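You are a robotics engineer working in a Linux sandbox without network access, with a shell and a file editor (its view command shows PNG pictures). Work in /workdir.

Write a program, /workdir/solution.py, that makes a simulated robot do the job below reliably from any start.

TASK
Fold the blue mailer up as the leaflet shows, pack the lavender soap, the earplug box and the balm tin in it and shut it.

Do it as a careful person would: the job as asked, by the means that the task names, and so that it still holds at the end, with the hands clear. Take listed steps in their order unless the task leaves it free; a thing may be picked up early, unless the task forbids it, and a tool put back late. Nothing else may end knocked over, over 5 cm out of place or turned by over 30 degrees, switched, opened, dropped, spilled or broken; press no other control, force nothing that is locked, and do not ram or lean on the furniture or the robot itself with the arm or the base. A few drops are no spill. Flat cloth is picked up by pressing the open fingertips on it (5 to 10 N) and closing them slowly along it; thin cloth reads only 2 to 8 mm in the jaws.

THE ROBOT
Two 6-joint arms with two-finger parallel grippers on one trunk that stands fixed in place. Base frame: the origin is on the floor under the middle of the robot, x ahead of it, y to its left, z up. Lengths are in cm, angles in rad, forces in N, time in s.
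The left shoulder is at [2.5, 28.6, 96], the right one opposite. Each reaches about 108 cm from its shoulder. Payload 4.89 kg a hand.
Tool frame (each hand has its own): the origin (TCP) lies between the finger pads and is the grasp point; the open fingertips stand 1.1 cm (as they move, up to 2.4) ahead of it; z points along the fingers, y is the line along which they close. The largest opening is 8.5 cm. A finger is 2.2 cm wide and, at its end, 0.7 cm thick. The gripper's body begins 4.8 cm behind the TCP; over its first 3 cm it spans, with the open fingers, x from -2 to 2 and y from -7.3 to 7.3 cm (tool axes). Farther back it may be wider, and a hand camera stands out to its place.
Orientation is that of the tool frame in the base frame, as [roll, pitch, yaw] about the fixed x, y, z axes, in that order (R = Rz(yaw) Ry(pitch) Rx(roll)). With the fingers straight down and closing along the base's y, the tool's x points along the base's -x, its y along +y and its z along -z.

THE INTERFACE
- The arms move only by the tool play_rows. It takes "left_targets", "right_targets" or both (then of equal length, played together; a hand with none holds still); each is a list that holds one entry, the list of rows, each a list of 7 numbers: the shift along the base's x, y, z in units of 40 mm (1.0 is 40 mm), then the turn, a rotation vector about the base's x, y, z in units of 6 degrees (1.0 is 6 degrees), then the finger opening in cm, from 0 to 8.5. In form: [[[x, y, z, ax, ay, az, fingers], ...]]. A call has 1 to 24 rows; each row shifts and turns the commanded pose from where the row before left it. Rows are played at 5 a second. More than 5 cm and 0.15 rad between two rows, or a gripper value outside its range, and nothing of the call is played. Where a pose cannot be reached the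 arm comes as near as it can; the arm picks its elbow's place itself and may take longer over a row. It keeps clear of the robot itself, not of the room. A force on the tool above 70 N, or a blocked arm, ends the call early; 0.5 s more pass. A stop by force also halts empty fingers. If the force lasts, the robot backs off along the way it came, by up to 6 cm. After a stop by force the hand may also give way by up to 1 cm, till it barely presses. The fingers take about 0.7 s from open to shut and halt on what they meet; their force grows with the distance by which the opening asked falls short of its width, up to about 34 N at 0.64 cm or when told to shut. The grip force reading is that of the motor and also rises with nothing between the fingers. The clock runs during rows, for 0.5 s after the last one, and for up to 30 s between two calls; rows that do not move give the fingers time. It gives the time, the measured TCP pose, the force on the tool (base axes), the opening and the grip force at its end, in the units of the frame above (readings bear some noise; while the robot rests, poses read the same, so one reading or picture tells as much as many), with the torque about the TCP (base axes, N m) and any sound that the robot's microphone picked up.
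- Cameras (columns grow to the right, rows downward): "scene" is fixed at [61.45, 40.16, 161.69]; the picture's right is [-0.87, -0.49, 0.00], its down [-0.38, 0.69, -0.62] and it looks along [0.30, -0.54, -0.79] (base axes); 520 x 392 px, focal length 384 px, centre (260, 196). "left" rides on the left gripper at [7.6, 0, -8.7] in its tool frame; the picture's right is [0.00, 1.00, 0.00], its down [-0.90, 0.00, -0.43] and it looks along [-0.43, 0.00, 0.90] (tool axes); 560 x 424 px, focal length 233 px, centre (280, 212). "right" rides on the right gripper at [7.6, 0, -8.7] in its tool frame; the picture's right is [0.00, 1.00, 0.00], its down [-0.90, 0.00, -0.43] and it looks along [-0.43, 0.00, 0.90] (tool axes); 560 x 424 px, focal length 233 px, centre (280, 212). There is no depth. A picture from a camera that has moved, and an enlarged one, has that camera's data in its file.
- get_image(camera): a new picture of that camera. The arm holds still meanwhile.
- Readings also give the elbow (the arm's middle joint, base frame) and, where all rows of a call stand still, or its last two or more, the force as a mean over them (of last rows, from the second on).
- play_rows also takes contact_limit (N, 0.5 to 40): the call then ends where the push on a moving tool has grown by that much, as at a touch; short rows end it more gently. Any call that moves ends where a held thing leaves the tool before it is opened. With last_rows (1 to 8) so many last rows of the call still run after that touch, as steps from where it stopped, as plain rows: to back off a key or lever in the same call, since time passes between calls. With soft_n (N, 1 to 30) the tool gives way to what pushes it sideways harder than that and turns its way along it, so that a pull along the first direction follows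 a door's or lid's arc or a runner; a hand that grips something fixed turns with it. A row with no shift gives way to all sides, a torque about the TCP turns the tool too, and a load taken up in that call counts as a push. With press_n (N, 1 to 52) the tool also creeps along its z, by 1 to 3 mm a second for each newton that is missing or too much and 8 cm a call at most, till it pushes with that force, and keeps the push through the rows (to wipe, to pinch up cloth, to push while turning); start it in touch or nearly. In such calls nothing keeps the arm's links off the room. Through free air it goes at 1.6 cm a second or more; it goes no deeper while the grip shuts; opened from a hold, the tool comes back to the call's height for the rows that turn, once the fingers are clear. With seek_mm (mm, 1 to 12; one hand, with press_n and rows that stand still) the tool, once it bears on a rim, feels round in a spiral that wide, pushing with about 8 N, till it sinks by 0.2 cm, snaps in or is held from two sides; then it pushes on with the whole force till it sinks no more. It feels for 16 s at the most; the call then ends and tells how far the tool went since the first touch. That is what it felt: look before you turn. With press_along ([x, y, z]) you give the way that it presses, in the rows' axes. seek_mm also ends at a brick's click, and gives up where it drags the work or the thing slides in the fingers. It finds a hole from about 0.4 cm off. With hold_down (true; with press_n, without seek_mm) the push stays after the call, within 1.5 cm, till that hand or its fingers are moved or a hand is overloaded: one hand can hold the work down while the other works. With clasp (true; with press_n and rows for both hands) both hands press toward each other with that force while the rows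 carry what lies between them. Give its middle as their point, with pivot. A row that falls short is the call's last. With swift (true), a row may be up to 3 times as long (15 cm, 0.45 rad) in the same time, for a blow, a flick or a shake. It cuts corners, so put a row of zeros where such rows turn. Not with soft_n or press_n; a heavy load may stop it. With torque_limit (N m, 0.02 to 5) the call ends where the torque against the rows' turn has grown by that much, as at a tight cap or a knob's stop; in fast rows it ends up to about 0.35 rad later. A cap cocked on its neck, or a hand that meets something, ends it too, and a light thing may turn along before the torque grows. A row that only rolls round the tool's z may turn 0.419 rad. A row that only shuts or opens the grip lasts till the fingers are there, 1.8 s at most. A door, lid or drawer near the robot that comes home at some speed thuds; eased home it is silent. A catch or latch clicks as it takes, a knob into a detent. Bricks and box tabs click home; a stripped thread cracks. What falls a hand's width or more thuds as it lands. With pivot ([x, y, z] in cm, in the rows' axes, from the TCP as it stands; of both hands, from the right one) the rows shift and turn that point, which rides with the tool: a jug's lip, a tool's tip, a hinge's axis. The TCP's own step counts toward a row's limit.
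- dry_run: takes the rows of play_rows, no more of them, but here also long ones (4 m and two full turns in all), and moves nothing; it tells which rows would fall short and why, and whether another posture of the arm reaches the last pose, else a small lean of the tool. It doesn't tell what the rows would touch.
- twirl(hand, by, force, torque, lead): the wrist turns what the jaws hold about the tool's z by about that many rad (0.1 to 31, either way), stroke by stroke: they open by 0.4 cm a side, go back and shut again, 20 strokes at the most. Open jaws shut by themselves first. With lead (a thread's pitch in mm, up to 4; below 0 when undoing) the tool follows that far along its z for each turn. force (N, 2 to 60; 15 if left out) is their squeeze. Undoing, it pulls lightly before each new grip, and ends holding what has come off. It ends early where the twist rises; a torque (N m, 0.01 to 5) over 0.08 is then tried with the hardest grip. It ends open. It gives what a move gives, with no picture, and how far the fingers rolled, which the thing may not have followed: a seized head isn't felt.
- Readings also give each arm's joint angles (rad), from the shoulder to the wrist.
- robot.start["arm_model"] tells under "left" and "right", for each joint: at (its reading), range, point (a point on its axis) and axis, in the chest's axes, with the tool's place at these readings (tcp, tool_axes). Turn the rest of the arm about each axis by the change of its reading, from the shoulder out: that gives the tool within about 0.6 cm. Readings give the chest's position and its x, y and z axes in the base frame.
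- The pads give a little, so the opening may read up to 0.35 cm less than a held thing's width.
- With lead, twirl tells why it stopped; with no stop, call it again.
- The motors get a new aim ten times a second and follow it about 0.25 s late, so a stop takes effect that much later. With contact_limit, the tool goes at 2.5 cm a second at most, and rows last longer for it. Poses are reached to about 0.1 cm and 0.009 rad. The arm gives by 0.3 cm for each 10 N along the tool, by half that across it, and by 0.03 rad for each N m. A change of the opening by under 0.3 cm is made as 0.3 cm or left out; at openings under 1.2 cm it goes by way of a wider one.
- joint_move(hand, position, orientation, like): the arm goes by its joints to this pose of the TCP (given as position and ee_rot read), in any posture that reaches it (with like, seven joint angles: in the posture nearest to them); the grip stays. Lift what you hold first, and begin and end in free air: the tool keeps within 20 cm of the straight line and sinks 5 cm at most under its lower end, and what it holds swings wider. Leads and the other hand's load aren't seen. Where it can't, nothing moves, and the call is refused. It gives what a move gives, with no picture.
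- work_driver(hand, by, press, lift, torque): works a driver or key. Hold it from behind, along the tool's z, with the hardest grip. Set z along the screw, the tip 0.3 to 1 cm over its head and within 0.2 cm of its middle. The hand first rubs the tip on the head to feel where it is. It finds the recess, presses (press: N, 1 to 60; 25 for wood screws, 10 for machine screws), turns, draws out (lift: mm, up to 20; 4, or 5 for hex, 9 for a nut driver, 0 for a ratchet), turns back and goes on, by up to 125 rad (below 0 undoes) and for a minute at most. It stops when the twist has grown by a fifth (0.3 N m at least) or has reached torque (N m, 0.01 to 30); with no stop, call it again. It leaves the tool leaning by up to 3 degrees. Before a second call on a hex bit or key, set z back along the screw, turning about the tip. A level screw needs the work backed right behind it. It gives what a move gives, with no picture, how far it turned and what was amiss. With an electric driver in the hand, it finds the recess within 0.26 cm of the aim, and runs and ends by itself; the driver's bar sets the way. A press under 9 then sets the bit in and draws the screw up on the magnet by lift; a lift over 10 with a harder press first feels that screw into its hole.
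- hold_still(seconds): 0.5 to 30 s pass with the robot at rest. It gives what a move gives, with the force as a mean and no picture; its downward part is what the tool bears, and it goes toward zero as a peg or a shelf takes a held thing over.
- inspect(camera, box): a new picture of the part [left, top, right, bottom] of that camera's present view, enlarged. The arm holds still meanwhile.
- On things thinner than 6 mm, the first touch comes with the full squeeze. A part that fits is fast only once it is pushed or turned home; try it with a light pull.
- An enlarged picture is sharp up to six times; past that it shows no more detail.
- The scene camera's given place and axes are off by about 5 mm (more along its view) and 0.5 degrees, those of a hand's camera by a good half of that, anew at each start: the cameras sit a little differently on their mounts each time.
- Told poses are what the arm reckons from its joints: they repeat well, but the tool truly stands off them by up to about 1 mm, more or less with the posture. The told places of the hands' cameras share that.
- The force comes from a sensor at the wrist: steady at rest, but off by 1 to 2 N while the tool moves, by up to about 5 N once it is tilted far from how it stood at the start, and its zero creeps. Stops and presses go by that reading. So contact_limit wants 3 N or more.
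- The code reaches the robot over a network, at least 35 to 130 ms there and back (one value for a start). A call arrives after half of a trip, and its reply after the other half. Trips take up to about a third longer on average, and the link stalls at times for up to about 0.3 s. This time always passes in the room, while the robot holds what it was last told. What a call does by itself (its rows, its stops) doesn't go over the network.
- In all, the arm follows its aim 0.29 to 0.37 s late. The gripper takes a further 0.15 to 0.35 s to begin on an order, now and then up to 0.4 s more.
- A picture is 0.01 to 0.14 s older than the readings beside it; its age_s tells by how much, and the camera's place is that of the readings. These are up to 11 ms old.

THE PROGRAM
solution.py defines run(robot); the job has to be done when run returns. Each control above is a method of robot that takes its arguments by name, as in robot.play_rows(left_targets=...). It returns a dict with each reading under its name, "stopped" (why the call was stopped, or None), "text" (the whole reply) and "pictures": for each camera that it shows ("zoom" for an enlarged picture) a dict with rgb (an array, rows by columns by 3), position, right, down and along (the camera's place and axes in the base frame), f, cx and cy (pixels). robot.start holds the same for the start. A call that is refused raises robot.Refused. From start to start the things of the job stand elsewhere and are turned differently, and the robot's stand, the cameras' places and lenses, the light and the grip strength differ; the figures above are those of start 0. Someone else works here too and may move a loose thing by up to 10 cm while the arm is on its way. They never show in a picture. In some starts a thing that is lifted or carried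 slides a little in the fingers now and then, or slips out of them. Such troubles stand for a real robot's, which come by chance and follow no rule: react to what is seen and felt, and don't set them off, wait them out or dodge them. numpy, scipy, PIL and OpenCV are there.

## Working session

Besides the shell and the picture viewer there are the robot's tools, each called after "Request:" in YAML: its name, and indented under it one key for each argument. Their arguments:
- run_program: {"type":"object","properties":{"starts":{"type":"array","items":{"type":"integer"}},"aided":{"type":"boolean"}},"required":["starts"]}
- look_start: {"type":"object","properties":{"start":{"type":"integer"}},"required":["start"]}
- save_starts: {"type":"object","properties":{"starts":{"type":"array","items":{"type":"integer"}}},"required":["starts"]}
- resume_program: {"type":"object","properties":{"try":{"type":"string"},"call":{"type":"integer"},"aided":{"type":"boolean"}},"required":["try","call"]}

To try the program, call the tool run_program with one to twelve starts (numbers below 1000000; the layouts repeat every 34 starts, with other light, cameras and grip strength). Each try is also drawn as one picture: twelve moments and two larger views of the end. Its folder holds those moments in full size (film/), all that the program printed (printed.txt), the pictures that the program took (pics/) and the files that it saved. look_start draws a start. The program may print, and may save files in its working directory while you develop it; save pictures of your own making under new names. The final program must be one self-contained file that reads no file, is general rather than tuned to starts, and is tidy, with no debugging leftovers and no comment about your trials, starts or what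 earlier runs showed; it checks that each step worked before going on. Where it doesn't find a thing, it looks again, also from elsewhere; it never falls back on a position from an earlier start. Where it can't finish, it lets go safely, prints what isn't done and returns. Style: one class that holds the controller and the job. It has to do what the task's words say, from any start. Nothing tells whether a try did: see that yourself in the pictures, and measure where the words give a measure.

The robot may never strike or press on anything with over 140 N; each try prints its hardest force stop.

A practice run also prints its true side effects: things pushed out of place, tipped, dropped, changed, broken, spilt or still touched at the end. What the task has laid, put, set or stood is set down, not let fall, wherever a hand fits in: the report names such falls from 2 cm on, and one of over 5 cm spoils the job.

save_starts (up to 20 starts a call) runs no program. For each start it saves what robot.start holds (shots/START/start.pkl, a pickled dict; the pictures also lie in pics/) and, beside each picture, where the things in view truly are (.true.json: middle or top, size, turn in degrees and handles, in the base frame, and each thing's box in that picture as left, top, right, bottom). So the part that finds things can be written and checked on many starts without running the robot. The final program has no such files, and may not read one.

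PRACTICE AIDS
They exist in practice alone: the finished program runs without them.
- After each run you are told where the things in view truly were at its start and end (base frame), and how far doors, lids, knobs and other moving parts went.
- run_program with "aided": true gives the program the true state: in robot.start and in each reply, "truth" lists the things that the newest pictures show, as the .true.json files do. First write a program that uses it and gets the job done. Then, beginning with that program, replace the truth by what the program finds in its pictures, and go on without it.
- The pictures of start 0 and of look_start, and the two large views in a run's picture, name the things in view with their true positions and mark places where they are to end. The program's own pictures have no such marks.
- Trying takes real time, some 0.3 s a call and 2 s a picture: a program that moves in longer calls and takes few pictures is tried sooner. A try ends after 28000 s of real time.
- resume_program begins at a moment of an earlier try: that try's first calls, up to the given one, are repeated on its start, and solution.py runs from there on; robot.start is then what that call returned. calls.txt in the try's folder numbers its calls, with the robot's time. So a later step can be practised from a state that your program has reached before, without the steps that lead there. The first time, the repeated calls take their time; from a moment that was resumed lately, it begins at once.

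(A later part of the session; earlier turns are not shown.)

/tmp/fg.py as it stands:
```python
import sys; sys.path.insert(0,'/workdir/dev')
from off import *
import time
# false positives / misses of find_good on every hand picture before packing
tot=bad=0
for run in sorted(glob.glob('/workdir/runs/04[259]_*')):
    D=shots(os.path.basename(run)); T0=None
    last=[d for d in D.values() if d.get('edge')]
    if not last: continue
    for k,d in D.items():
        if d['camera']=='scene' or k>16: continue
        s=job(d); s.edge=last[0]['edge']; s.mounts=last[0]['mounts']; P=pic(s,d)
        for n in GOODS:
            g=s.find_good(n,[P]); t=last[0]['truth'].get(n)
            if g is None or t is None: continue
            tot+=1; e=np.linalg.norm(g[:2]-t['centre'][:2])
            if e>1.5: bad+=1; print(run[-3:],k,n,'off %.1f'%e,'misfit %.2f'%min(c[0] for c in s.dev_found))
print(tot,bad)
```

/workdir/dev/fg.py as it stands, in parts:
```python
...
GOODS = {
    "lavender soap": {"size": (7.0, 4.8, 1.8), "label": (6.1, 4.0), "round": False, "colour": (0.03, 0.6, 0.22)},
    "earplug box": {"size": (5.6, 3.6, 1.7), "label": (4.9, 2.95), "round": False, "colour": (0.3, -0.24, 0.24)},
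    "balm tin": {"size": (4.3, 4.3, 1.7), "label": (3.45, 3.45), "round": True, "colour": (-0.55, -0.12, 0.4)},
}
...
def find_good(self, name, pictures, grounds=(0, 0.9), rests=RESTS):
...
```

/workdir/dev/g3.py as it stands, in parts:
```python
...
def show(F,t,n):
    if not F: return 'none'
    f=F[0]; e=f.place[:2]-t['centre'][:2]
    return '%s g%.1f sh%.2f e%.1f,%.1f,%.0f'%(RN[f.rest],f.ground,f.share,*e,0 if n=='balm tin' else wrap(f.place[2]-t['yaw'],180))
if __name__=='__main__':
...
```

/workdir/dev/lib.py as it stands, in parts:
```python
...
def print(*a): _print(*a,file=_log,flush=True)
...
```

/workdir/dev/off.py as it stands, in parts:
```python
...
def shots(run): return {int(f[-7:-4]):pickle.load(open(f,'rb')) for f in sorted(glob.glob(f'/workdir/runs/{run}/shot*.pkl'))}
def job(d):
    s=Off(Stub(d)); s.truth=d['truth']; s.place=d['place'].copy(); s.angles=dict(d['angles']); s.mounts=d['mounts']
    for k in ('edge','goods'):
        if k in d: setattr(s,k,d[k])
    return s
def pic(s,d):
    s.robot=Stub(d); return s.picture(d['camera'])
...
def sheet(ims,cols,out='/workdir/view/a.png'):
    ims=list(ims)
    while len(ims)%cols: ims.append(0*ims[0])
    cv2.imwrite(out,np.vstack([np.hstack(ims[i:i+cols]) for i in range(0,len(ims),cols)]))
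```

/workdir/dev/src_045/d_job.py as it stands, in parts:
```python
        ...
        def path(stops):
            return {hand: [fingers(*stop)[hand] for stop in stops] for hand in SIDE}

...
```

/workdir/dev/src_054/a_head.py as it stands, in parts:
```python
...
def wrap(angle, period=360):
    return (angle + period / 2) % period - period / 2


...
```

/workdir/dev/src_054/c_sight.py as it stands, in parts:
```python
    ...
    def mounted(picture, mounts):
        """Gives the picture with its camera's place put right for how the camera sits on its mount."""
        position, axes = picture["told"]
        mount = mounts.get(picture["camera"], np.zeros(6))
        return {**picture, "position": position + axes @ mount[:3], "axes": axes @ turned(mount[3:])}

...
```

```bash
cd /workdir; for r in 055_start232 057_start236 058_start232 059_start236; do echo == $r; grep "^at " runs/$r/log.txt; ls runs/$r/shot*.pkl | wc -l; ls runs/$r/shot*.pkl | tail -14 | xargs -n1 basename | tr '\n' ' '; echo; done; ls runs/054_start431/pics | tail -40 | tr '\n' ' '; cat runs/054_start431/pics/282_*.json
```

```text
== 055_start232
at lavender soap u -1.9 v 13.2 z 0.0..1.8 yaw -161.0 tilt 180 [7.0, 4.8, 1.8]
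at earplug box u -1.1 v 8.2 z 8.0..9.7 yaw -180.0 tilt 1 [5.6, 3.6, 1.7]
at balm tin u -0.8 v -13.5 z 0.0..1.7 yaw 8.0 tilt 180 [4.3, 4.2, 1.7]
41
shot063.pkl shot066.pkl shot068.pkl shot078.pkl shot080.pkl shot081.pkl shot083.pkl shot084.pkl shot086.pkl shot087.pkl shot089.pkl shot090.pkl shot092.pkl shot093.pkl 
== 057_start236
at lavender soap u -1.4 v 1.9 z 0.3..2.1 yaw -180.0 tilt 180 [7.0, 4.8, 1.8]
at earplug box u -1.3 v 6.6 z 0.3..3.9 yaw -180.0 tilt 90 [5.6, 3.6, 1.7]
at balm tin u -0.2 v -3.2 z 0.3..2.0 yaw 10.0 tilt 180 [4.3, 4.2, 1.7]
41
shot063.pkl shot066.pkl shot068.pkl shot078.pkl shot080.pkl shot081.pkl shot083.pkl shot084.pkl shot086.pkl shot087.pkl shot089.pkl shot090.pkl shot092.pkl shot093.pkl 
== 058_start232
at lavender soap u -2.2 v 14.5 z 0.0..4.8 yaw 20.0 tilt 90 [7.0, 4.8, 1.8]
at earplug box u 0.3 v 23.5 z 0.0..5.6 yaw 75.0 tilt 90 [5.6, 3.6, 1.7]
at balm tin u -2.0 v -12.9 z -0.5..4.8 yaw 168.0 tilt 87 [4.3, 4.2, 1.7]
41
shot071.pkl shot074.pkl shot076.pkl shot089.pkl shot090.pkl shot092.pkl shot095.pkl shot096.pkl shot098.pkl shot099.pkl shot101.pkl shot102.pkl shot104.pkl shot105.pkl 
== 059_start236
at lavender soap u 1.4 v 19.4 z 0.0..7.0 yaw 61.0 tilt 90 [7.0, 4.8, 1.8]
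at earplug box u -1.3 v 13.3 z 0.0..3.6 yaw -168.0 tilt 90 [5.6, 3.6, 1.7]
at balm tin u -1.5 v -20.4 z -0.7..5.0 yaw -132.0 tilt 87 [4.3, 4.2, 1.7]
41
shot071.pkl shot074.pkl shot076.pkl shot089.pkl shot090.pkl shot092.pkl shot095.pkl shot096.pkl shot098.pkl shot099.pkl shot101.pkl shot102.pkl shot104.pkl shot105.pkl 
294_right.json 294_right.png 296_left.json 296_left.png 297_right.json 297_right.png 300_left.json 300_left.png 301_right.json 301_right.png 309_left.json 309_left.png 310_right.json 310_right.png 312_left.json 312_left.png 315_left.json 315_left.png 316_right.json 316_right.png 319_left.json 319_left.png 320_right.json 320_right.png 322_left.json 322_left.png 323_right.json 323_right.png 325_left.json 325_left.png 326_right.json 326_right.png 328_left.json 328_left.png 329_right.json 329_right.png 337_left.json 337_left.png 338_right.json 338_right.png {"position": [68.13, -43.51, 110.72], "right": [1.0, 0.0027, 0.002], "down": [0.0034, -0.8686, -0.4955], "along": [0.0003, 0.4955, -0.8686], "f": 232.6, "cx": 280.0, "cy": 212.0, "age_s": 0.023}
```

```bash
cd /workdir; cat dev/mont.py dev/state.py dev/reach.py dev/final.py dev/inject.py; cat dev/g1.py | head -40
```

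```text
import sys, glob
from PIL import Image, ImageDraw
run, cols = sys.argv[1], int(sys.argv[2])
files = [glob.glob(f"runs/{run}/pics/{n}*.png")[0] for n in sys.argv[3:]]
ims = [Image.open(f).convert("RGB") for f in files]
w, h = 560, 424
out = Image.new("RGB", (w*cols, h*((len(ims)+cols-1)//cols)))
for i,(im,f) in enumerate(zip(ims,files)):
    ImageDraw.Draw(im).text((4,4), f.split('/')[-1], fill=(255,255,0))
    out.paste(im, (w*(i%cols), h*(i//cols)))
out.save("view/a.png")
import sys,pickle
run,k=sys.argv[1],int(sys.argv[2])
d=pickle.load(open(f'/workdir/runs/{run}/shot{k:03d}.pkl','rb'))
L=lambda a:[round(float(x),4) for x in a]
print('def run(robot):\n    s=Dev(robot)')
print(f'    s.place=vec(*{L(d["place"])}); s.edge={float(d["edge"])}; s.angles={ {n:round(float(a),1) for n,a in d["angles"].items()} }; s.stack={d.get("stack",5.5)}')
print(f'    s.mounts={{h:vec(*m) for h,m in { {h:L(m) for h,m in d["mounts"].items()} }.items()}}')
print(f'    s.goods={{h:vec(*m) for h,m in { {h:L(m) for h,m in d["goods"].items()} }.items()}}')
"""whole job against a robot that only follows the rows: reach, table, hand gap, goods clearance"""
import sys,os; sys.path.insert(0,'/workdir/dev')
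os.makedirs('/tmp/fk',exist_ok=True); os.chdir('/tmp/fk')
from fake2 import *
import solution as S, traceback
class T(S.Dev):
    def picture(s,c): return None
    def search(s,*a):
        if not hasattr(s,'found'): s.place=s.true_place(); s.found=1
    def fit(s,*a,**k): return 1
    def scan(s,*a): pass
    def mounted(s,p,m): return p
    def confirm(s,h): pass
    def note(s,*a): pass
    def call(s,c,**k): return S.MailerJob.call(s,c,**k)
    def find_edge(s,p): s.edge=s.E
    def find_good(s,name,*a,**k):
        t=s.truth[name]; return S.vec(*t['centre'][:2],S.wrap(t['yaw'],180))
    def holds_good(s,h): return True
    def grasp_for(s,n):
        g=super().grasp_for(n); s.info+=' %s%d/%d/%.0f@%.0f,%.0f'%(g['hand'][0],g['yaw'],g['lean'],g['width'],*(s.goods[n]-s.place)[:2]) if g else ' NONE'; return g
    def in_tray(s,n,h): super().in_tray(n,h); return True
    def press(s,h): return 5
    def bear_down(s,P,f): s.move_to(P,0.5); return dict.fromkeys(P,0)
    def grip(s,h,o):
        super().grip(h,o); s.reading[h+'_gripper_width']=0.7 if o==0 else o+0.4; return s.width(h)
    def take_wall(s,h):
        super().take_wall(h); s.reading[h+'_gripper_width']=0.9
    def roll_in(s,h):
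        super().roll_in(h); s.reading[h+'_gripper_width']=0.9
    def tab(s,*a): s.clicks+=1
    def hold_ears(s):
        super().hold_ears(); s.reading['left_gripper_width']=0.3
    def check_clear(s,poses):
        where=[f.name+':'+str(f.lineno) for f in traceback.extract_stack() if f.filename.endswith('solution.py') and f.name not in('pictures_from','push','look')][-2]
        try: super().check_clear(poses)
        except RuntimeError as e: s.err.setdefault((where,str(e)),0)
        if any(f.name in('pick','lay_in') for f in traceback.extract_stack()): return
        for h,p in poses.items():
            C=S.arm_spheres(h,p)
            for n,g in s.goods.items():
                d=np.hypot([S.box_gap(c[None,:2],g,S.GOODS[n]['size']) for c in C[:17]],np.maximum(C[:17,2]-76.7,0))-C[:17,3] if np.linalg.norm(p[0][:2]-g[:2])<25 and p[0][2]<86 else np.ones(1)
                if d.min()<0.3: s.err.setdefault((where,'near '+n),0)
    def free_way(s,inset,*a,**k):
        w=super().free_way(inset,*a,**k); g=w[-1]; bent='' if np.allclose(w[4],(s.place+g)/2) else ' BENT'
        if inset>5: s.info+=' pack %.0f'%g[1]+bent; return w
        G=np.array([q[:2] for q in s.goods.values()])
        cl=lambda p:np.linalg.norm((p[:2]+S.RIMS[:,1:3]@S.turned(p[2]*S.UP)[:2,:2].T)[:,None]-G[None],axis=2).min()
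        s.info='fold %.0f'%g[1]+bent
        return w
EDGE=json.load(open('/workdir/dev/edges.json')) if os.path.exists('/workdir/dev/edges.json') else {}
if sys.argv[1:2]==['sweep']:
  for a in sys.argv[2:]:
    E,y,*r=map(float,a.split(',')); s=T(Fake(4)); s.E=s.edge=E; s.err={}; s.info=''; s.place=S.vec(E+2.9,y,0); s.free_place=lambda i,*a,**k:S.vec(E+i,y,0)
    for i,(_,step,_) in enumerate(s.steps()):
        if i==10: s.set_tray_right(); s.place+=r or 0; s.set_tray_right=lambda:0
        if i in(0,7,8,9): continue
        try: step()
        except RuntimeError as e: s.err['raised',str(e)]=0
    print(a,[f'{a} {b}' for a,b in s.err],flush=True)
  sys.exit()
for n in map(int,sys.argv[1:] or range(34)):
    for E in ([EDGE[str(n)]] if str(n) in EDGE else (57,62)):
        s=T(Fake(n)); s.E=E; s.err={}
        for _,step,_ in s.steps():
            try: step()
            except RuntimeError as e: s.err['raised',str(e)]=0
        print(n,E,s.info,'t=%.0f'%s.reading['t'],[f'{a} {b}' for a,b in s.err],flush=True)
"""builds the final solution.py from dev/src"""
import glob,re
s=''.join(open(f).read() for f in sorted(glob.glob('/workdir/dev/src/[a-d]_*.py')))
s=re.sub(r'(?m)^ +self\.(note|tab)\(.*\)\n','',s); s=re.sub(r'(?m)^ +self\.dev_found = .*\n','',s)
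s+='\n\ndef run(robot):\n    MailerJob(robot).run()\n'
open('/workdir/solution.py','w').write(s); compile(s,'solution.py','exec')
for i,l in enumerate(s.split('\n'),1):
    if len(l)>120: print(i,len(l),l)
print(s.count('\n'),'lines')
class Inj(Dev):
    def shove_flat(s,way):
        def fingers(height, place):
            unturn = turned(-place[2] * UP)
            return {hand: s.tips((2, 12 * k, height), face=UP, rotation=unturn @ orient((-10, 20 * k)), place=place) for hand, k in SIDE.items()}
        old=s.place.copy(); end=old+way
        s.move_to(fingers(8,old)); s.move_to(fingers(1.2,old)); depths=s.bear_down(fingers(-0.3,old),10)
        stops=[fingers(-0.3,old+way*q) for q in span(0,1,10)]
        s.move({h:[lowered(p[h],depths[h]) for p in stops] for h in SIDE},2.5); s.move_to(fingers(6,end))
        s.move_to({h:s.lookout(h) for h in SIDE}); s.picture('scene'); s.note('SHOVED')
    def shove_tray(s,way):
        old=s.place.copy(); s.take_sides(SIDE); s.move_to(s.on_sides(SIDE,4.5,0),1)
        for q in span(0,1,4): s.place=old+way*q; s.move_to(s.on_sides(SIDE,4.5,0),1.5)
        s.move_to(s.on_sides(SIDE,3.9,0),0.5); s.move({h:5*[p] for h,p in s.on_sides(SIDE,3.9,3).items()}); s.move_to(s.on_sides(SIDE,13,3))
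        s.place=old; s.move_to({h:s.lookout(h) for h in SIDE}); s.picture('scene'); s.note('SHOVED')
    def attempt(s,task,step,loose):
        m=int(abs(s.robot.start['left_position'][0])*100)%2; k=1-2*m
        if task=='raise the back wall': s.place=s.place+(4,-7*k,9*k); log('inject mode',m)
        if task==('raise the front wall','fold the left ears')[m]: s.shove_flat(vec(7,5*k,10*k))
        if task.startswith('pack'):
            n=task[9:]; a=len(n)*77+m*150; s.goods[n]=s.goods[n]+(7*cosd(a),7*sind(a),25)
        if task==('crease the flap','pack the earplug box')[m]: s.shove_tray(vec(6,-5*k,14*k))
        return super().attempt(task,step,loose)
def run(robot): Inj(robot).go()
import sys; sys.path.insert(0,'/workdir/dev')
from off import *
import collections
from PIL import Image, ImageDraw
runs=[r for r in sorted(os.listdir('/workdir/runs')) if r[:3] in('037','041','042','045','049','050','053','055')]
pts=collections.defaultdict(list)
def chroma(rgb):
    r,g,b=cv2.split(cv2.GaussianBlur(rgb,(0,0),0.7)+6); return np.dstack([np.log(r/g),np.log(b/g)])
for run in runs:
    D=shots(run)
    for k,d in D.items():
        if d['camera']=='scene' or k<5 or 'earplug box' not in d['truth'] : continue
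        if k>13 and d['shot']['along'][2]>-0.6: continue
        s=job(d); P=pic(s,d); C=chroma(P['rgb']); T=d['truth']
        g=np.dstack(np.broadcast_arrays(np.arange(63,100,1.)[:,None],np.arange(-60,40,1.)[None],74.))
        px=project(P,g); ok=(sample(P['card'],px)<-0.9)
        if ok.sum()<100: continue
        W=sample(C,px)[ok]; ref=np.median(W,axis=0); pts['ref'].append(ref)
        def add(tag,q):
            px=project(P,np.array(q)[None]); ok=sample(P['card'],px)[0]<-0.9
            if ok.all(): pts[tag].append(np.median(sample(C,px)[0],axis=0)-ref)
        for n in GOODS:
            if n not in T or T[n]['centre'][2]>76 or T[n].get('tilt',0)>5 or (k>13 and n not in d.get('goods',{})): continue
            c=vec(*T[n]['centre']); R=turned(T[n]['yaw']*UP); L,Wd,H=GOODS[n]['size']
            if np.linalg.norm(c-P['position'])>50: continue
            if n!='balm tin':
                for ax,h,o in((0,L/2,Wd/2),(1,Wd/2,L/2)):
                    for sg in(1,-1):
                        nrm=R[:,ax]*sg; e=unit(P['position']-c)
                        if nrm@e>0.45: add(n+' side',[c+nrm*h+R[:,1-ax]*o*t for t in(-.5,0,.5)])
            add(n+' label',[c+UP*H/2+R@vec(a*L*.28,b*Wd*.28,0) for a in(-1,1) for b in(-1,1)])
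            for a in range(0,360,60):
                q=c+vec(cosd(a),sind(a),0)*(max(L,Wd)/2+2.2)-UP*0.9
                if all(np.linalg.norm((q-vec(*T[m]['centre']))[:2])>5.4 for m in GOODS if m!=n and m in T): add('around',[q])
        idx=np.random.default_rng(k).choice(len(W),6); pts['table']+=list(W[idx]-ref)
im=Image.new('RGB',(900,900),'white'); dr=ImageDraw.Draw(im)
col={'table':(190,190,190),'around':(120,90,40),'earplug box side':(255,100,0),'lavender soap side':(160,0,200),'earplug box label':(0,150,255),'lavender soap label':(0,0,255),'balm tin label':(0,160,0)}
for t,c in col.items():
    for a,b in pts[t]: dr.ellipse([450+a*450-1,450-b*450-1,450+a*450+1,450-b*450+1],fill=c)
    print(t,len(pts[t]),np.percentile(pts[t],[2,10,50,90,98],axis=0).T.round(2).tolist())
```

```bash
cd /workdir; cat > dev/g4.py <<'EOF'
import sys,time; sys.path.insert(0,'/workdir/dev')
from off import *
import fg
RN={fg.FACE_UP:'up',fg.FACE_DOWN:'dn',fg.ON_SIDE:'side',fg.ON_END:'end'}
def show(F,t,n):
    if not F: return 'none'
    f=F[0]; e=f.place[:2]-t['centre'][:2]
    return '%s g%.1f sh%.2f e%.1f,%.1f,%.0f'%(RN[f.rest],f.ground,f.share,*e,wrap(f.place[2]-t['yaw'],180))
runs=[r for r in sorted(os.listdir('/workdir/runs')) if r[:3] in sys.argv[1:]]
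for run in runs:
    D=shots(run); ks=list(D)[-13:]; last=D[ks[-1]]; s=job(last)
    print(run)
    ims=[]
    for k in ks:
        P=s.mounted(pic(job(D[k]),D[k]),last['mounts']); t0=time.time()
        print(k,D[k]['camera'],' | '.join(show(fg.find_good(s,n,[P],grounds=(0,)),last['truth'][n],n) for n in GOODS),'%.1fs'%(time.time()-t0),flush=True)
        im=np.uint8(P['rgb'][:,:,::-1]).copy(); cv2.putText(im,str(k),(5,20),0,0.7,(0,0,255),2); ims.append(im)
    sheet(ims[:9],3,'/workdir/view/%s.png'%run[:3])
EOF
python3 dev/g4.py 055 057 058 059
```

```text
055_start232
66 right end g0.0 sh0.25 e26.0,-75.6,-79 | up g0.0 sh0.06 e17.5,-40.0,-4 | dn g0.0 sh0.65 e17.4,-18.3,-11 0.1s
68 right up g0.0 sh0.00 e18.4,-45.0,-19 | up g0.0 sh0.08 e17.6,-40.0,-4 | dn g0.0 sh0.72 e17.5,-18.3,-77 0.1s
78 right up g0.0 sh0.13 e4.7,-0.3,-25 | up g0.0 sh0.25 e2.7,4.6,54 | dn g0.0 sh0.68 e-0.0,-0.1,81 0.1s
80 left dn g0.0 sh0.51 e0.0,0.0,1 | up g0.0 sh0.27 e-0.8,-7.0,-90 | dn g0.0 sh0.45 e-0.9,14.5,39 0.1s
81 right up g0.0 sh0.00 e-3.7,0.9,-19 | up g0.0 sh0.15 e0.1,-21.7,-3 | dn g0.0 sh0.55 e-0.1,-0.1,52 0.1s
83 left dn g0.0 sh0.67 e-0.1,-0.2,1 | up g0.0 sh0.41 e-1.5,-6.8,-3 | dn g0.0 sh0.43 e-0.9,14.1,32 0.1s
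84 right up g0.0 sh0.00 e1.0,-26.8,-19 | up g0.0 sh0.04 e0.4,-21.7,-76 | dn g0.0 sh0.72 e-0.0,-0.0,64 0.1s
86 left dn g0.0 sh0.77 e-0.1,-0.1,1 | up g0.0 sh0.31 e0.9,-4.4,1 | dn g0.0 sh0.52 e0.3,16.6,55 0.1s
87 right up g0.0 sh0.00 e-3.5,0.2,-19 | up g0.0 sh0.14 e0.2,-21.7,69 | dn g0.0 sh0.79 e-0.1,0.0,-9 0.1s
89 left dn g0.0 sh0.66 e-0.1,-0.1,0 | up g0.0 sh0.24 e-2.6,-5.0,76 | dn g0.0 sh0.50 e-0.7,16.8,37 0.1s
90 right up g0.0 sh0.00 e-0.7,-51.5,-19 | up g0.0 sh0.31 e-1.1,8.6,1 | dn g0.0 sh0.76 e-0.0,-0.0,38 0.1s
92 left dn g0.0 sh0.48 e0.0,0.1,1 | up g0.0 sh0.32 e0.1,-6.1,0 | dn g0.0 sh0.42 e-0.9,14.7,28 0.1s
93 right up g0.0 sh0.00 e1.0,-26.4,-19 | up g0.0 sh0.14 e0.0,-21.5,-3 | dn g0.0 sh0.50 e-0.0,-0.1,22 0.1s
057_start236
66 right up g0.0 sh0.00 e24.3,-40.4,0 | up g0.0 sh0.02 e24.2,-45.1,-7 | dn g0.0 sh0.68 e23.5,-35.3,73 0.1s
68 right up g0.0 sh0.00 e24.5,-40.4,0 | up g0.0 sh0.00 e24.4,-45.1,0 | dn g0.0 sh0.68 e23.5,-35.3,3 0.1s
78 right end g0.0 sh0.31 e-0.1,-0.3,15 | up g0.0 sh0.00 e-0.5,-10.3,0 | side g0.0 sh0.12 e26.1,57.1,-43 0.1s
80 left up g0.0 sh0.24 e1.0,-4.5,-86 | up g0.0 sh0.00 e1.0,-10.2,0 | dn g0.0 sh0.66 e-0.1,-0.5,-82 0.1s
81 right dn g0.0 sh0.53 e0.0,0.3,0 | up g0.0 sh0.00 e0.1,-0.5,0 | dn g0.0 sh0.34 e-1.3,9.2,-9 0.1s
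83 left up g0.0 sh0.17 e1.0,-4.7,-88 | up g0.0 sh0.00 e1.0,-10.4,0 | side g0.0 sh0.65 e-0.1,-0.9,-11 0.1s
84 right dn g0.0 sh0.51 e0.0,0.4,0 | up g0.0 sh0.00 e-5.6,-50.3,0 | dn g0.0 sh0.37 e-1.2,9.5,82 0.1s
86 left side g0.0 sh0.32 e0.6,0.1,2 | up g0.0 sh0.00 e-2.5,-2.6,0 | dn g0.0 sh0.25 e0.1,-0.3,55 0.1s
87 right dn g0.0 sh0.30 e0.5,0.4,-7 | up g0.0 sh0.00 e-2.4,-9.0,0 | dn g0.0 sh0.13 e0.0,0.3,74 0.1s
89 left side g0.0 sh0.55 e-0.0,0.1,-1 | up g0.0 sh0.00 e1.0,-10.3,0 | dn g0.0 sh0.74 e-0.1,-0.5,-82 0.1s
90 right dn g0.0 sh0.57 e-0.0,0.3,1 | up g0.0 sh0.00 e-3.2,-0.8,0 | dn g0.0 sh0.39 e-0.0,0.1,-49 0.1s
92 left up g0.0 sh0.24 e1.1,-4.6,-84 | up g0.0 sh0.00 e1.0,-10.2,0 | side g0.0 sh0.64 e-0.1,-0.7,-7 0.1s
93 right dn g0.0 sh0.55 e0.1,0.3,1 | up g0.0 sh0.00 e0.1,-0.5,0 | dn g0.0 sh0.32 e-1.2,9.2,83 0.1s
058_start232
74 right up g0.0 sh0.00 e18.7,-46.6,-20 | up g0.0 sh0.03 e16.2,-55.7,-67 | dn g0.0 sh0.59 e18.8,-19.2,-2 0.1s
76 right side g0.0 sh0.15 e36.8,-77.2,21 | up g0.0 sh0.00 e13.9,-54.1,-75 | dn g0.0 sh0.56 e19.2,-19.2,52 0.1s
89 left side g0.0 sh0.19 e0.9,0.5,7 | up g0.0 sh0.00 e-4.9,-9.5,-75 | dn g0.0 sh0.10 e-2.1,28.2,15 0.1s
90 right up g0.0 sh0.00 e-3.4,-2.2,-20 | dn g0.0 sh0.69 e-0.1,3.4,16 | side g0.0 sh0.23 e0.0,-0.0,-18 0.1s
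92 right side g0.0 sh0.57 e-0.0,0.1,1 | end g0.0 sh0.49 e-0.1,0.1,-0 | dn g0.0 sh0.14 e0.8,0.4,54 0.1s
95 left side g0.0 sh0.33 e-0.2,-0.2,-1 | up g0.0 sh0.00 e-4.8,-12.6,-75 | dn g0.0 sh0.04 e0.0,28.2,-37 0.1s
96 right up g0.0 sh0.00 e-0.9,-27.3,-20 | up g0.0 sh0.00 e-3.4,-36.3,-75 | side g0.0 sh0.27 e-0.1,0.1,-13 0.1s
98 left side g0.0 sh0.45 e-0.0,-0.0,1 | up g0.0 sh0.00 e-4.7,-37.9,-75 | up g0.0 sh0.00 e-2.4,-1.5,12 0.1s
99 right dn g0.0 sh0.04 e0.5,3.7,-30 | dn g0.0 sh0.56 e0.4,2.1,0 | dn g0.0 sh0.16 e0.1,0.4,79 0.1s
101 left side g0.0 sh0.35 e-0.2,-0.1,-1 | up g0.0 sh0.00 e-4.9,-38.9,-75 | up g0.0 sh0.00 e-2.6,-2.5,12 0.1s
102 right up g0.0 sh0.00 e-1.4,-27.4,-20 | up g0.0 sh0.00 e-4.0,-36.3,-75 | side g0.0 sh0.34 e0.0,-0.0,-15 0.1s
104 left side g0.0 sh0.20 e0.8,0.4,6 | up g0.0 sh0.00 e-5.7,-30.6,-75 | up g0.0 sh0.00 e-3.4,5.8,12 0.1s
105 right up g0.0 sh0.00 e-0.5,-27.6,-20 | dn g0.0 sh0.68 e-0.1,3.3,15 | side g0.0 sh0.26 e-0.1,-0.0,-14 0.1s
059_start236
74 right up g0.0 sh0.00 e21.6,-58.0,-61 | up g0.0 sh0.02 e24.3,-51.9,-19 | dn g0.0 sh0.66 e24.9,-18.2,-36 0.1s
76 right up g0.0 sh0.00 e22.0,-58.0,-61 | up g0.0 sh0.00 e24.8,-51.9,-12 | dn g0.0 sh0.57 e25.2,-18.2,7 0.1s
89 left up g0.0 sh0.00 e-3.7,-5.4,-61 | up g0.0 sh0.00 e-1.0,0.6,-12 | dn g0.0 sh0.06 e0.2,-2.8,53 0.1s
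90 right end g0.0 sh0.61 e0.1,0.5,27 | none | up g0.0 sh0.00 e37.6,49.9,-48 0.1s
92 right end g0.0 sh0.71 e0.1,0.1,0 | side g0.0 sh0.37 e0.2,0.5,-9 | side g0.0 sh0.16 e27.9,78.0,-83 0.1s
95 left end g0.0 sh0.40 e0.0,-0.1,0 | up g0.0 sh0.00 e-0.5,-2.5,-12 | dn g0.0 sh0.20 e3.6,39.6,23 0.1s
96 right end g0.0 sh0.19 e-10.5,-45.0,-71 | up g0.0 sh0.00 e-5.6,-57.0,-12 | dn g0.0 sh0.14 e-0.1,0.2,84 0.1s
98 left end g0.0 sh0.56 e0.2,-0.1,1 | up g0.0 sh0.00 e-2.5,-0.8,-12 | dn g0.0 sh0.09 e0.6,-2.2,51 0.1s
99 right end g0.0 sh0.67 e0.1,0.3,9 | up g0.0 sh0.00 e-0.2,-33.5,-12 | dn g0.0 sh0.12 e0.1,0.2,-54 0.1s
101 left end g0.0 sh0.52 e0.0,-0.1,-0 | up g0.0 sh0.00 e-0.2,-1.8,-12 | up g0.0 sh0.00 e-0.2,34.4,-48 0.1s
102 right dn g0.0 sh0.48 e0.2,2.5,24 | up g0.0 sh0.00 e-5.4,-45.7,-12 | dn g0.0 sh0.10 e-0.7,0.4,-52 0.1s
104 left up g0.0 sh0.00 e-3.4,-5.4,-61 | up g0.0 sh0.00 e-0.7,0.7,-12 | dn g0.0 sh0.03 e0.3,-2.7,52 0.1s
105 right end g0.0 sh0.60 e0.1,0.4,25 | none | up g0.0 sh0.00 e37.8,49.1,-48 0.1s
```

View /workdir/view/059.png

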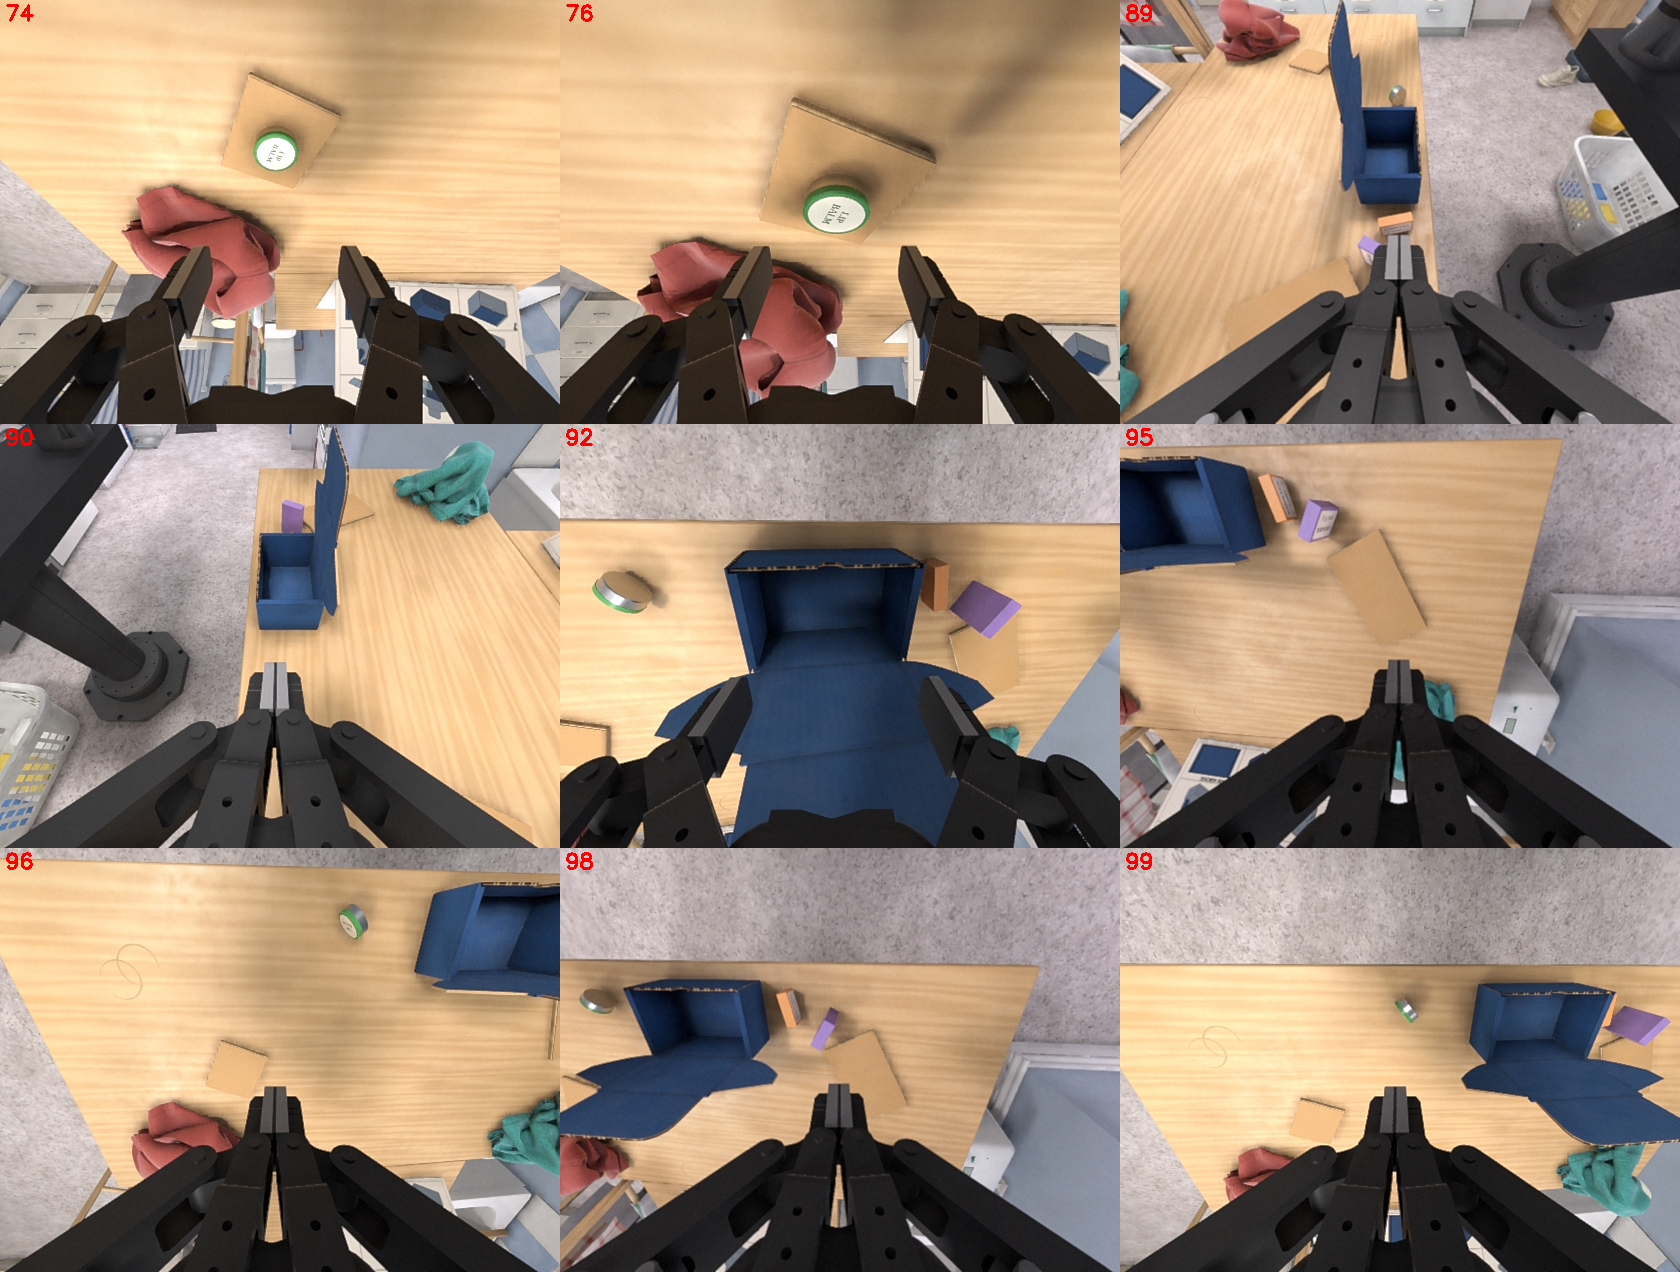

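View /workdir/view/057.png

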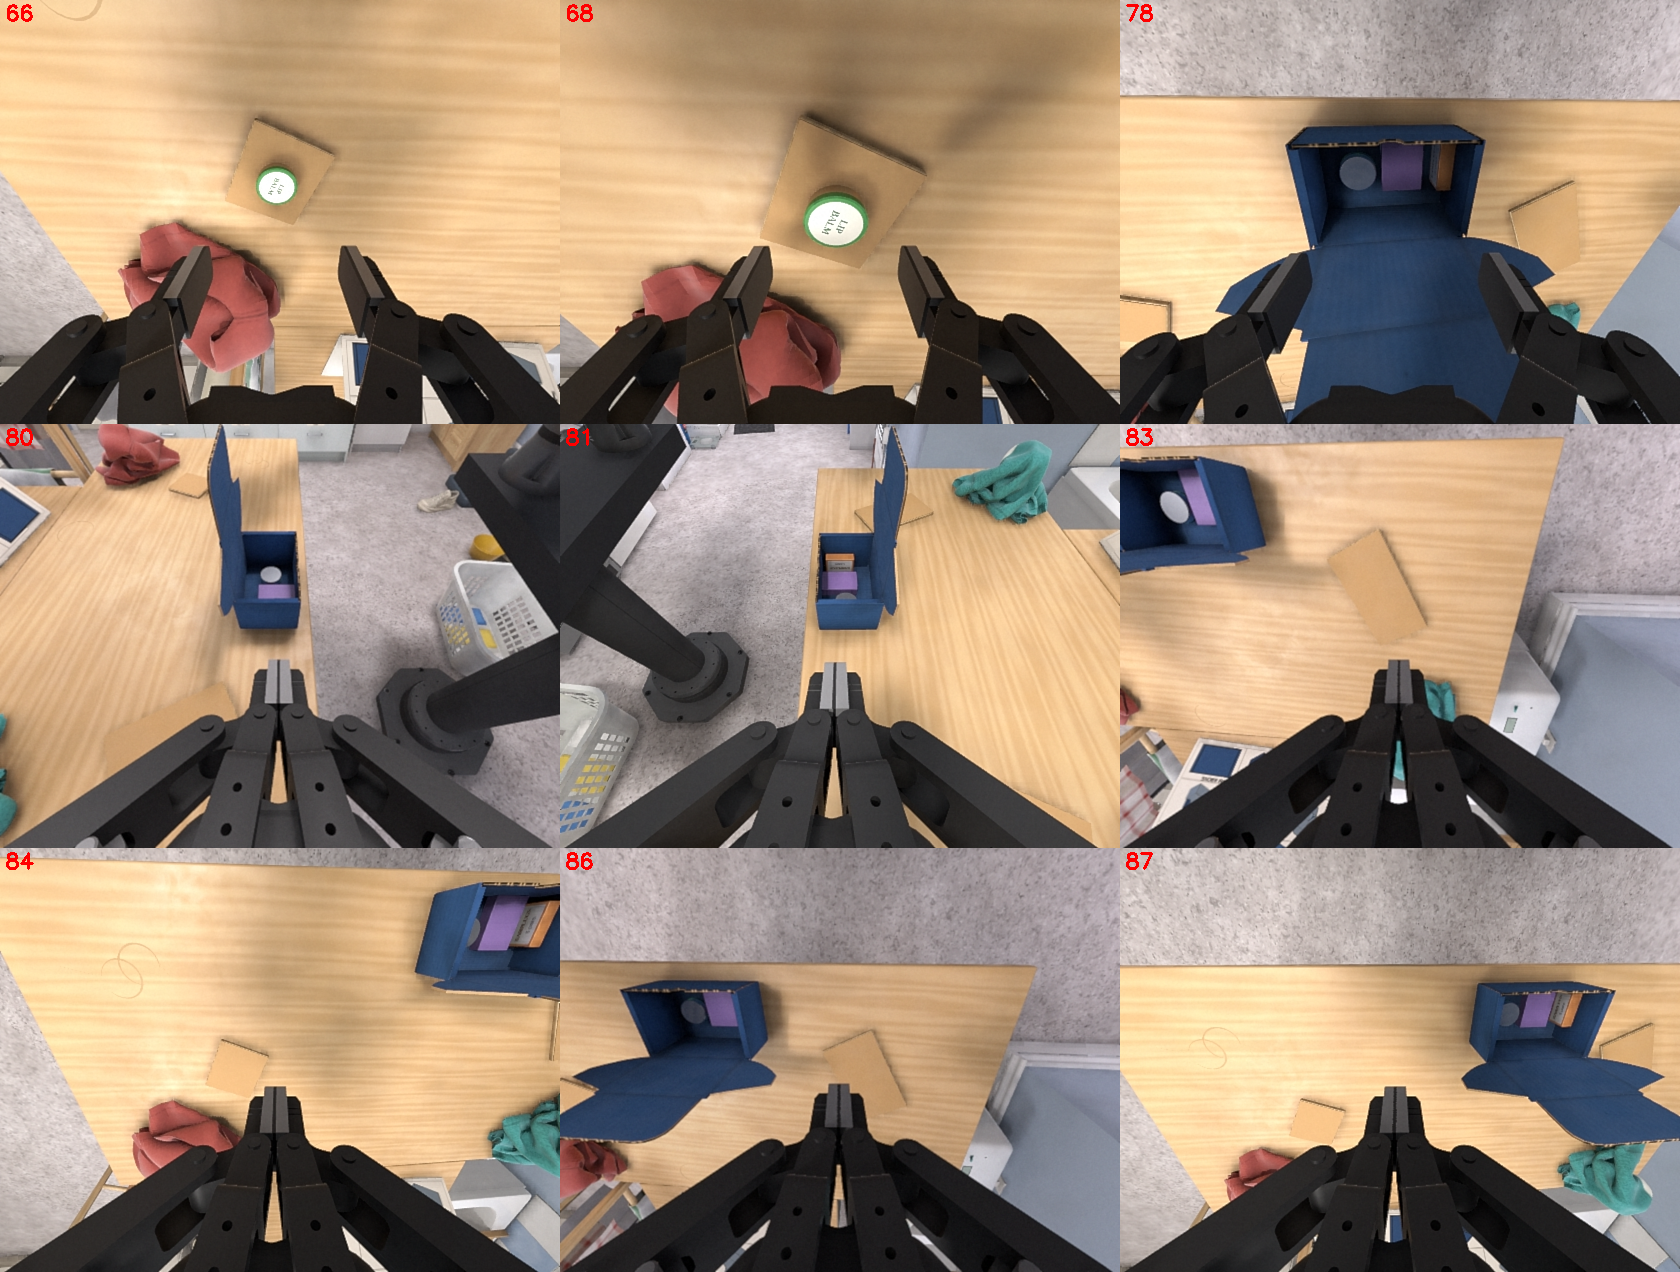

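```bash
cd /workdir; cp dev/final_054.py solution.py; cat dev/g2.py; cat dev/edit.py; ls runs | tr '\n' ' '; ls runs/054_start421/pics | sed -n '/png/p' | tail -32 | tr '\n' ' '; nproc
```

```text
import sys; sys.path.insert(0,'/workdir/dev')
from off import *
import collections
from PIL import Image, ImageDraw
runs=[r for r in sorted(os.listdir('/workdir/runs')) if r[:3] in('041','042','045','049','050','053','055')]
pts=collections.defaultdict(list)
def chroma(rgb):
    r,g,b=cv2.split(cv2.GaussianBlur(rgb,(0,0),0.7)+6); return np.dstack([np.log(r/g),np.log(b/g)])
for run in runs:
    D=shots(run); ks=list(D)
    for i,(k,d) in enumerate(D.items()):
        if d['camera']=='scene' or k<100 or d['shot']['along'][2]>-0.6 or d['shot']['position'][2]>105: continue
        s=job(d); P=pic(s,d); C=chroma(P['rgb']); T=d['truth']
        g=np.dstack(np.broadcast_arrays(np.arange(63,100,1.)[:,None],np.arange(-60,40,1.)[None],74.))
        px=project(P,g); ok=(sample(P['card'],px)<-0.9)
        if ok.sum()<100: continue
        ref=np.median(sample(C,px)[ok],axis=0)
        tray=np.linalg.norm(P['position'][:2]-s.place[:2]-(-10,0))<6
        inside=[n for n in GOODS if n in T and np.linalg.norm(vec(*T[n]['centre'][:2])-s.place[:2])<3]
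        names=inside[-1:] if tray else [n for n in GOODS if n in T and np.linalg.norm(vec(*T[n]['centre'])-P['position'])<30 and n not in inside]
        for n in names:
            c=vec(*T[n]['centre']); q=project(P,(c+UP*.85)[None])[0]; r=int(2.4*P['f']/np.linalg.norm(c-P['position'])*(1 if n=='balm tin' else 1.3))
            x,y=np.int32(q)
            if x<r or y<r or x+r>560 or y+r>424: continue
            W=(C[y-r:y+r,x-r:x+r]-ref).reshape(-1,2); pts[n,bool(tray)]+=list(W[np.random.default_rng(k).choice(len(W),150)])
im=Image.new('RGB',(1500,1000),'white'); dr=ImageDraw.Draw(im)
for (n,tray),p in pts.items():
    ox,oy=500*list(GOODS).index(n)+300,500*tray+340
    for v in np.arange(-1,1.01,.2):
        dr.line([ox+v*280,oy-330,ox+v*280,oy+150] if -1.01<v<.61 else [0,0,0,0],fill=(225,225,225)); dr.line([ox-290,oy-v*280,ox+190,oy-v*280] if v>-.5 else [0,0,0,0],fill=(225,225,225))
        if v<.61: dr.text((ox+v*280-8,oy+145),'%.1f'%v,fill=0)
        if v>-.5: dr.text((ox-298,oy-v*280),'%.1f'%v,fill=0)
    for a,b in p[:9000]: dr.point([ox+a*280,oy-b*280],fill=(0,0,0))
    dr.text((ox-200,oy-330),f'{n} tray={tray}',fill=(255,0,0))
im.save('/workdir/view/a.png')
def edit(p,pairs):
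    p='/workdir/dev/src/'+p; s=open(p).read()
    for a,b in pairs:
        assert s.count(a)==1,(p,a,s.count(a)); s=s.replace(a,b)
    open(p,'w').write(s)
003_start20 004_start20 005_start20 006_start20 007_start20 008_start20 009_start20 010_start20 011_start20 012_start20 013_start20 014_start20 015_start20 016_start20 017_start20 018_start20 019_start20 020_start20 021_start20 022_start20 023_start20 024_start20 025_start20 026_start20 027_start20 028_start20 029_start20 030_start20 031_start0 031_start11 031_start12 031_start21 031_start28 031_start29 031_start3 031_start9 032_start21 032_start4 033_start4 034_start4 035_start4 036_start4 037_start10 037_start11 037_start23 037_start29 037_start33 037_start7 038_start7 039_start11 040_start11 041_start11 041_start15 041_start29 041_start7 042_start0 042_start25 042_start3 042_start45 042_start63 042_start9 044_start205 044_start206 044_start209 044_start210 044_start212 044_start216 045_start212 045_start216 045_start217 045_start218 045_start220 045_start221 046_start220 047_start220 048_start220 049_start222 049_start223 049_start226 049_start228 049_start230 049_start231 050_start239 050_start240 050_start243 050_start244 051_start240 052_start232 052_start234 052_start235 052_start236 052_start347 052_start350 052_start351 052_start355 052_start361 052_start363 052_start369 052_start373 053_start232 053_start236 053_start363 054_start408 054_start411 054_start412 054_start414 054_start417 054_start418 054_start421 054_start424 054_start426 054_start428 054_start431 054_start433 055_start232 056_start232 057_start236 058_start232 059_start236 424_right.png 426_right.png 429_right.png 431_left.png 432_right.png 434_left.png 435_right.png 437_left.png 438_right.png 442_right.png 444_right.png 447_right.png 449_left.png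 450_right.png 452_left.png 453_right.png 455_left.png 456_right.png 459_right.png 461_right.png 464_right.png 466_left.png 467_right.png 470_left.png 471_right.png 473_left.png 474_right.png 477_right.png 479_right.png 482_right.png 484_left.png 485_right.png 2
```

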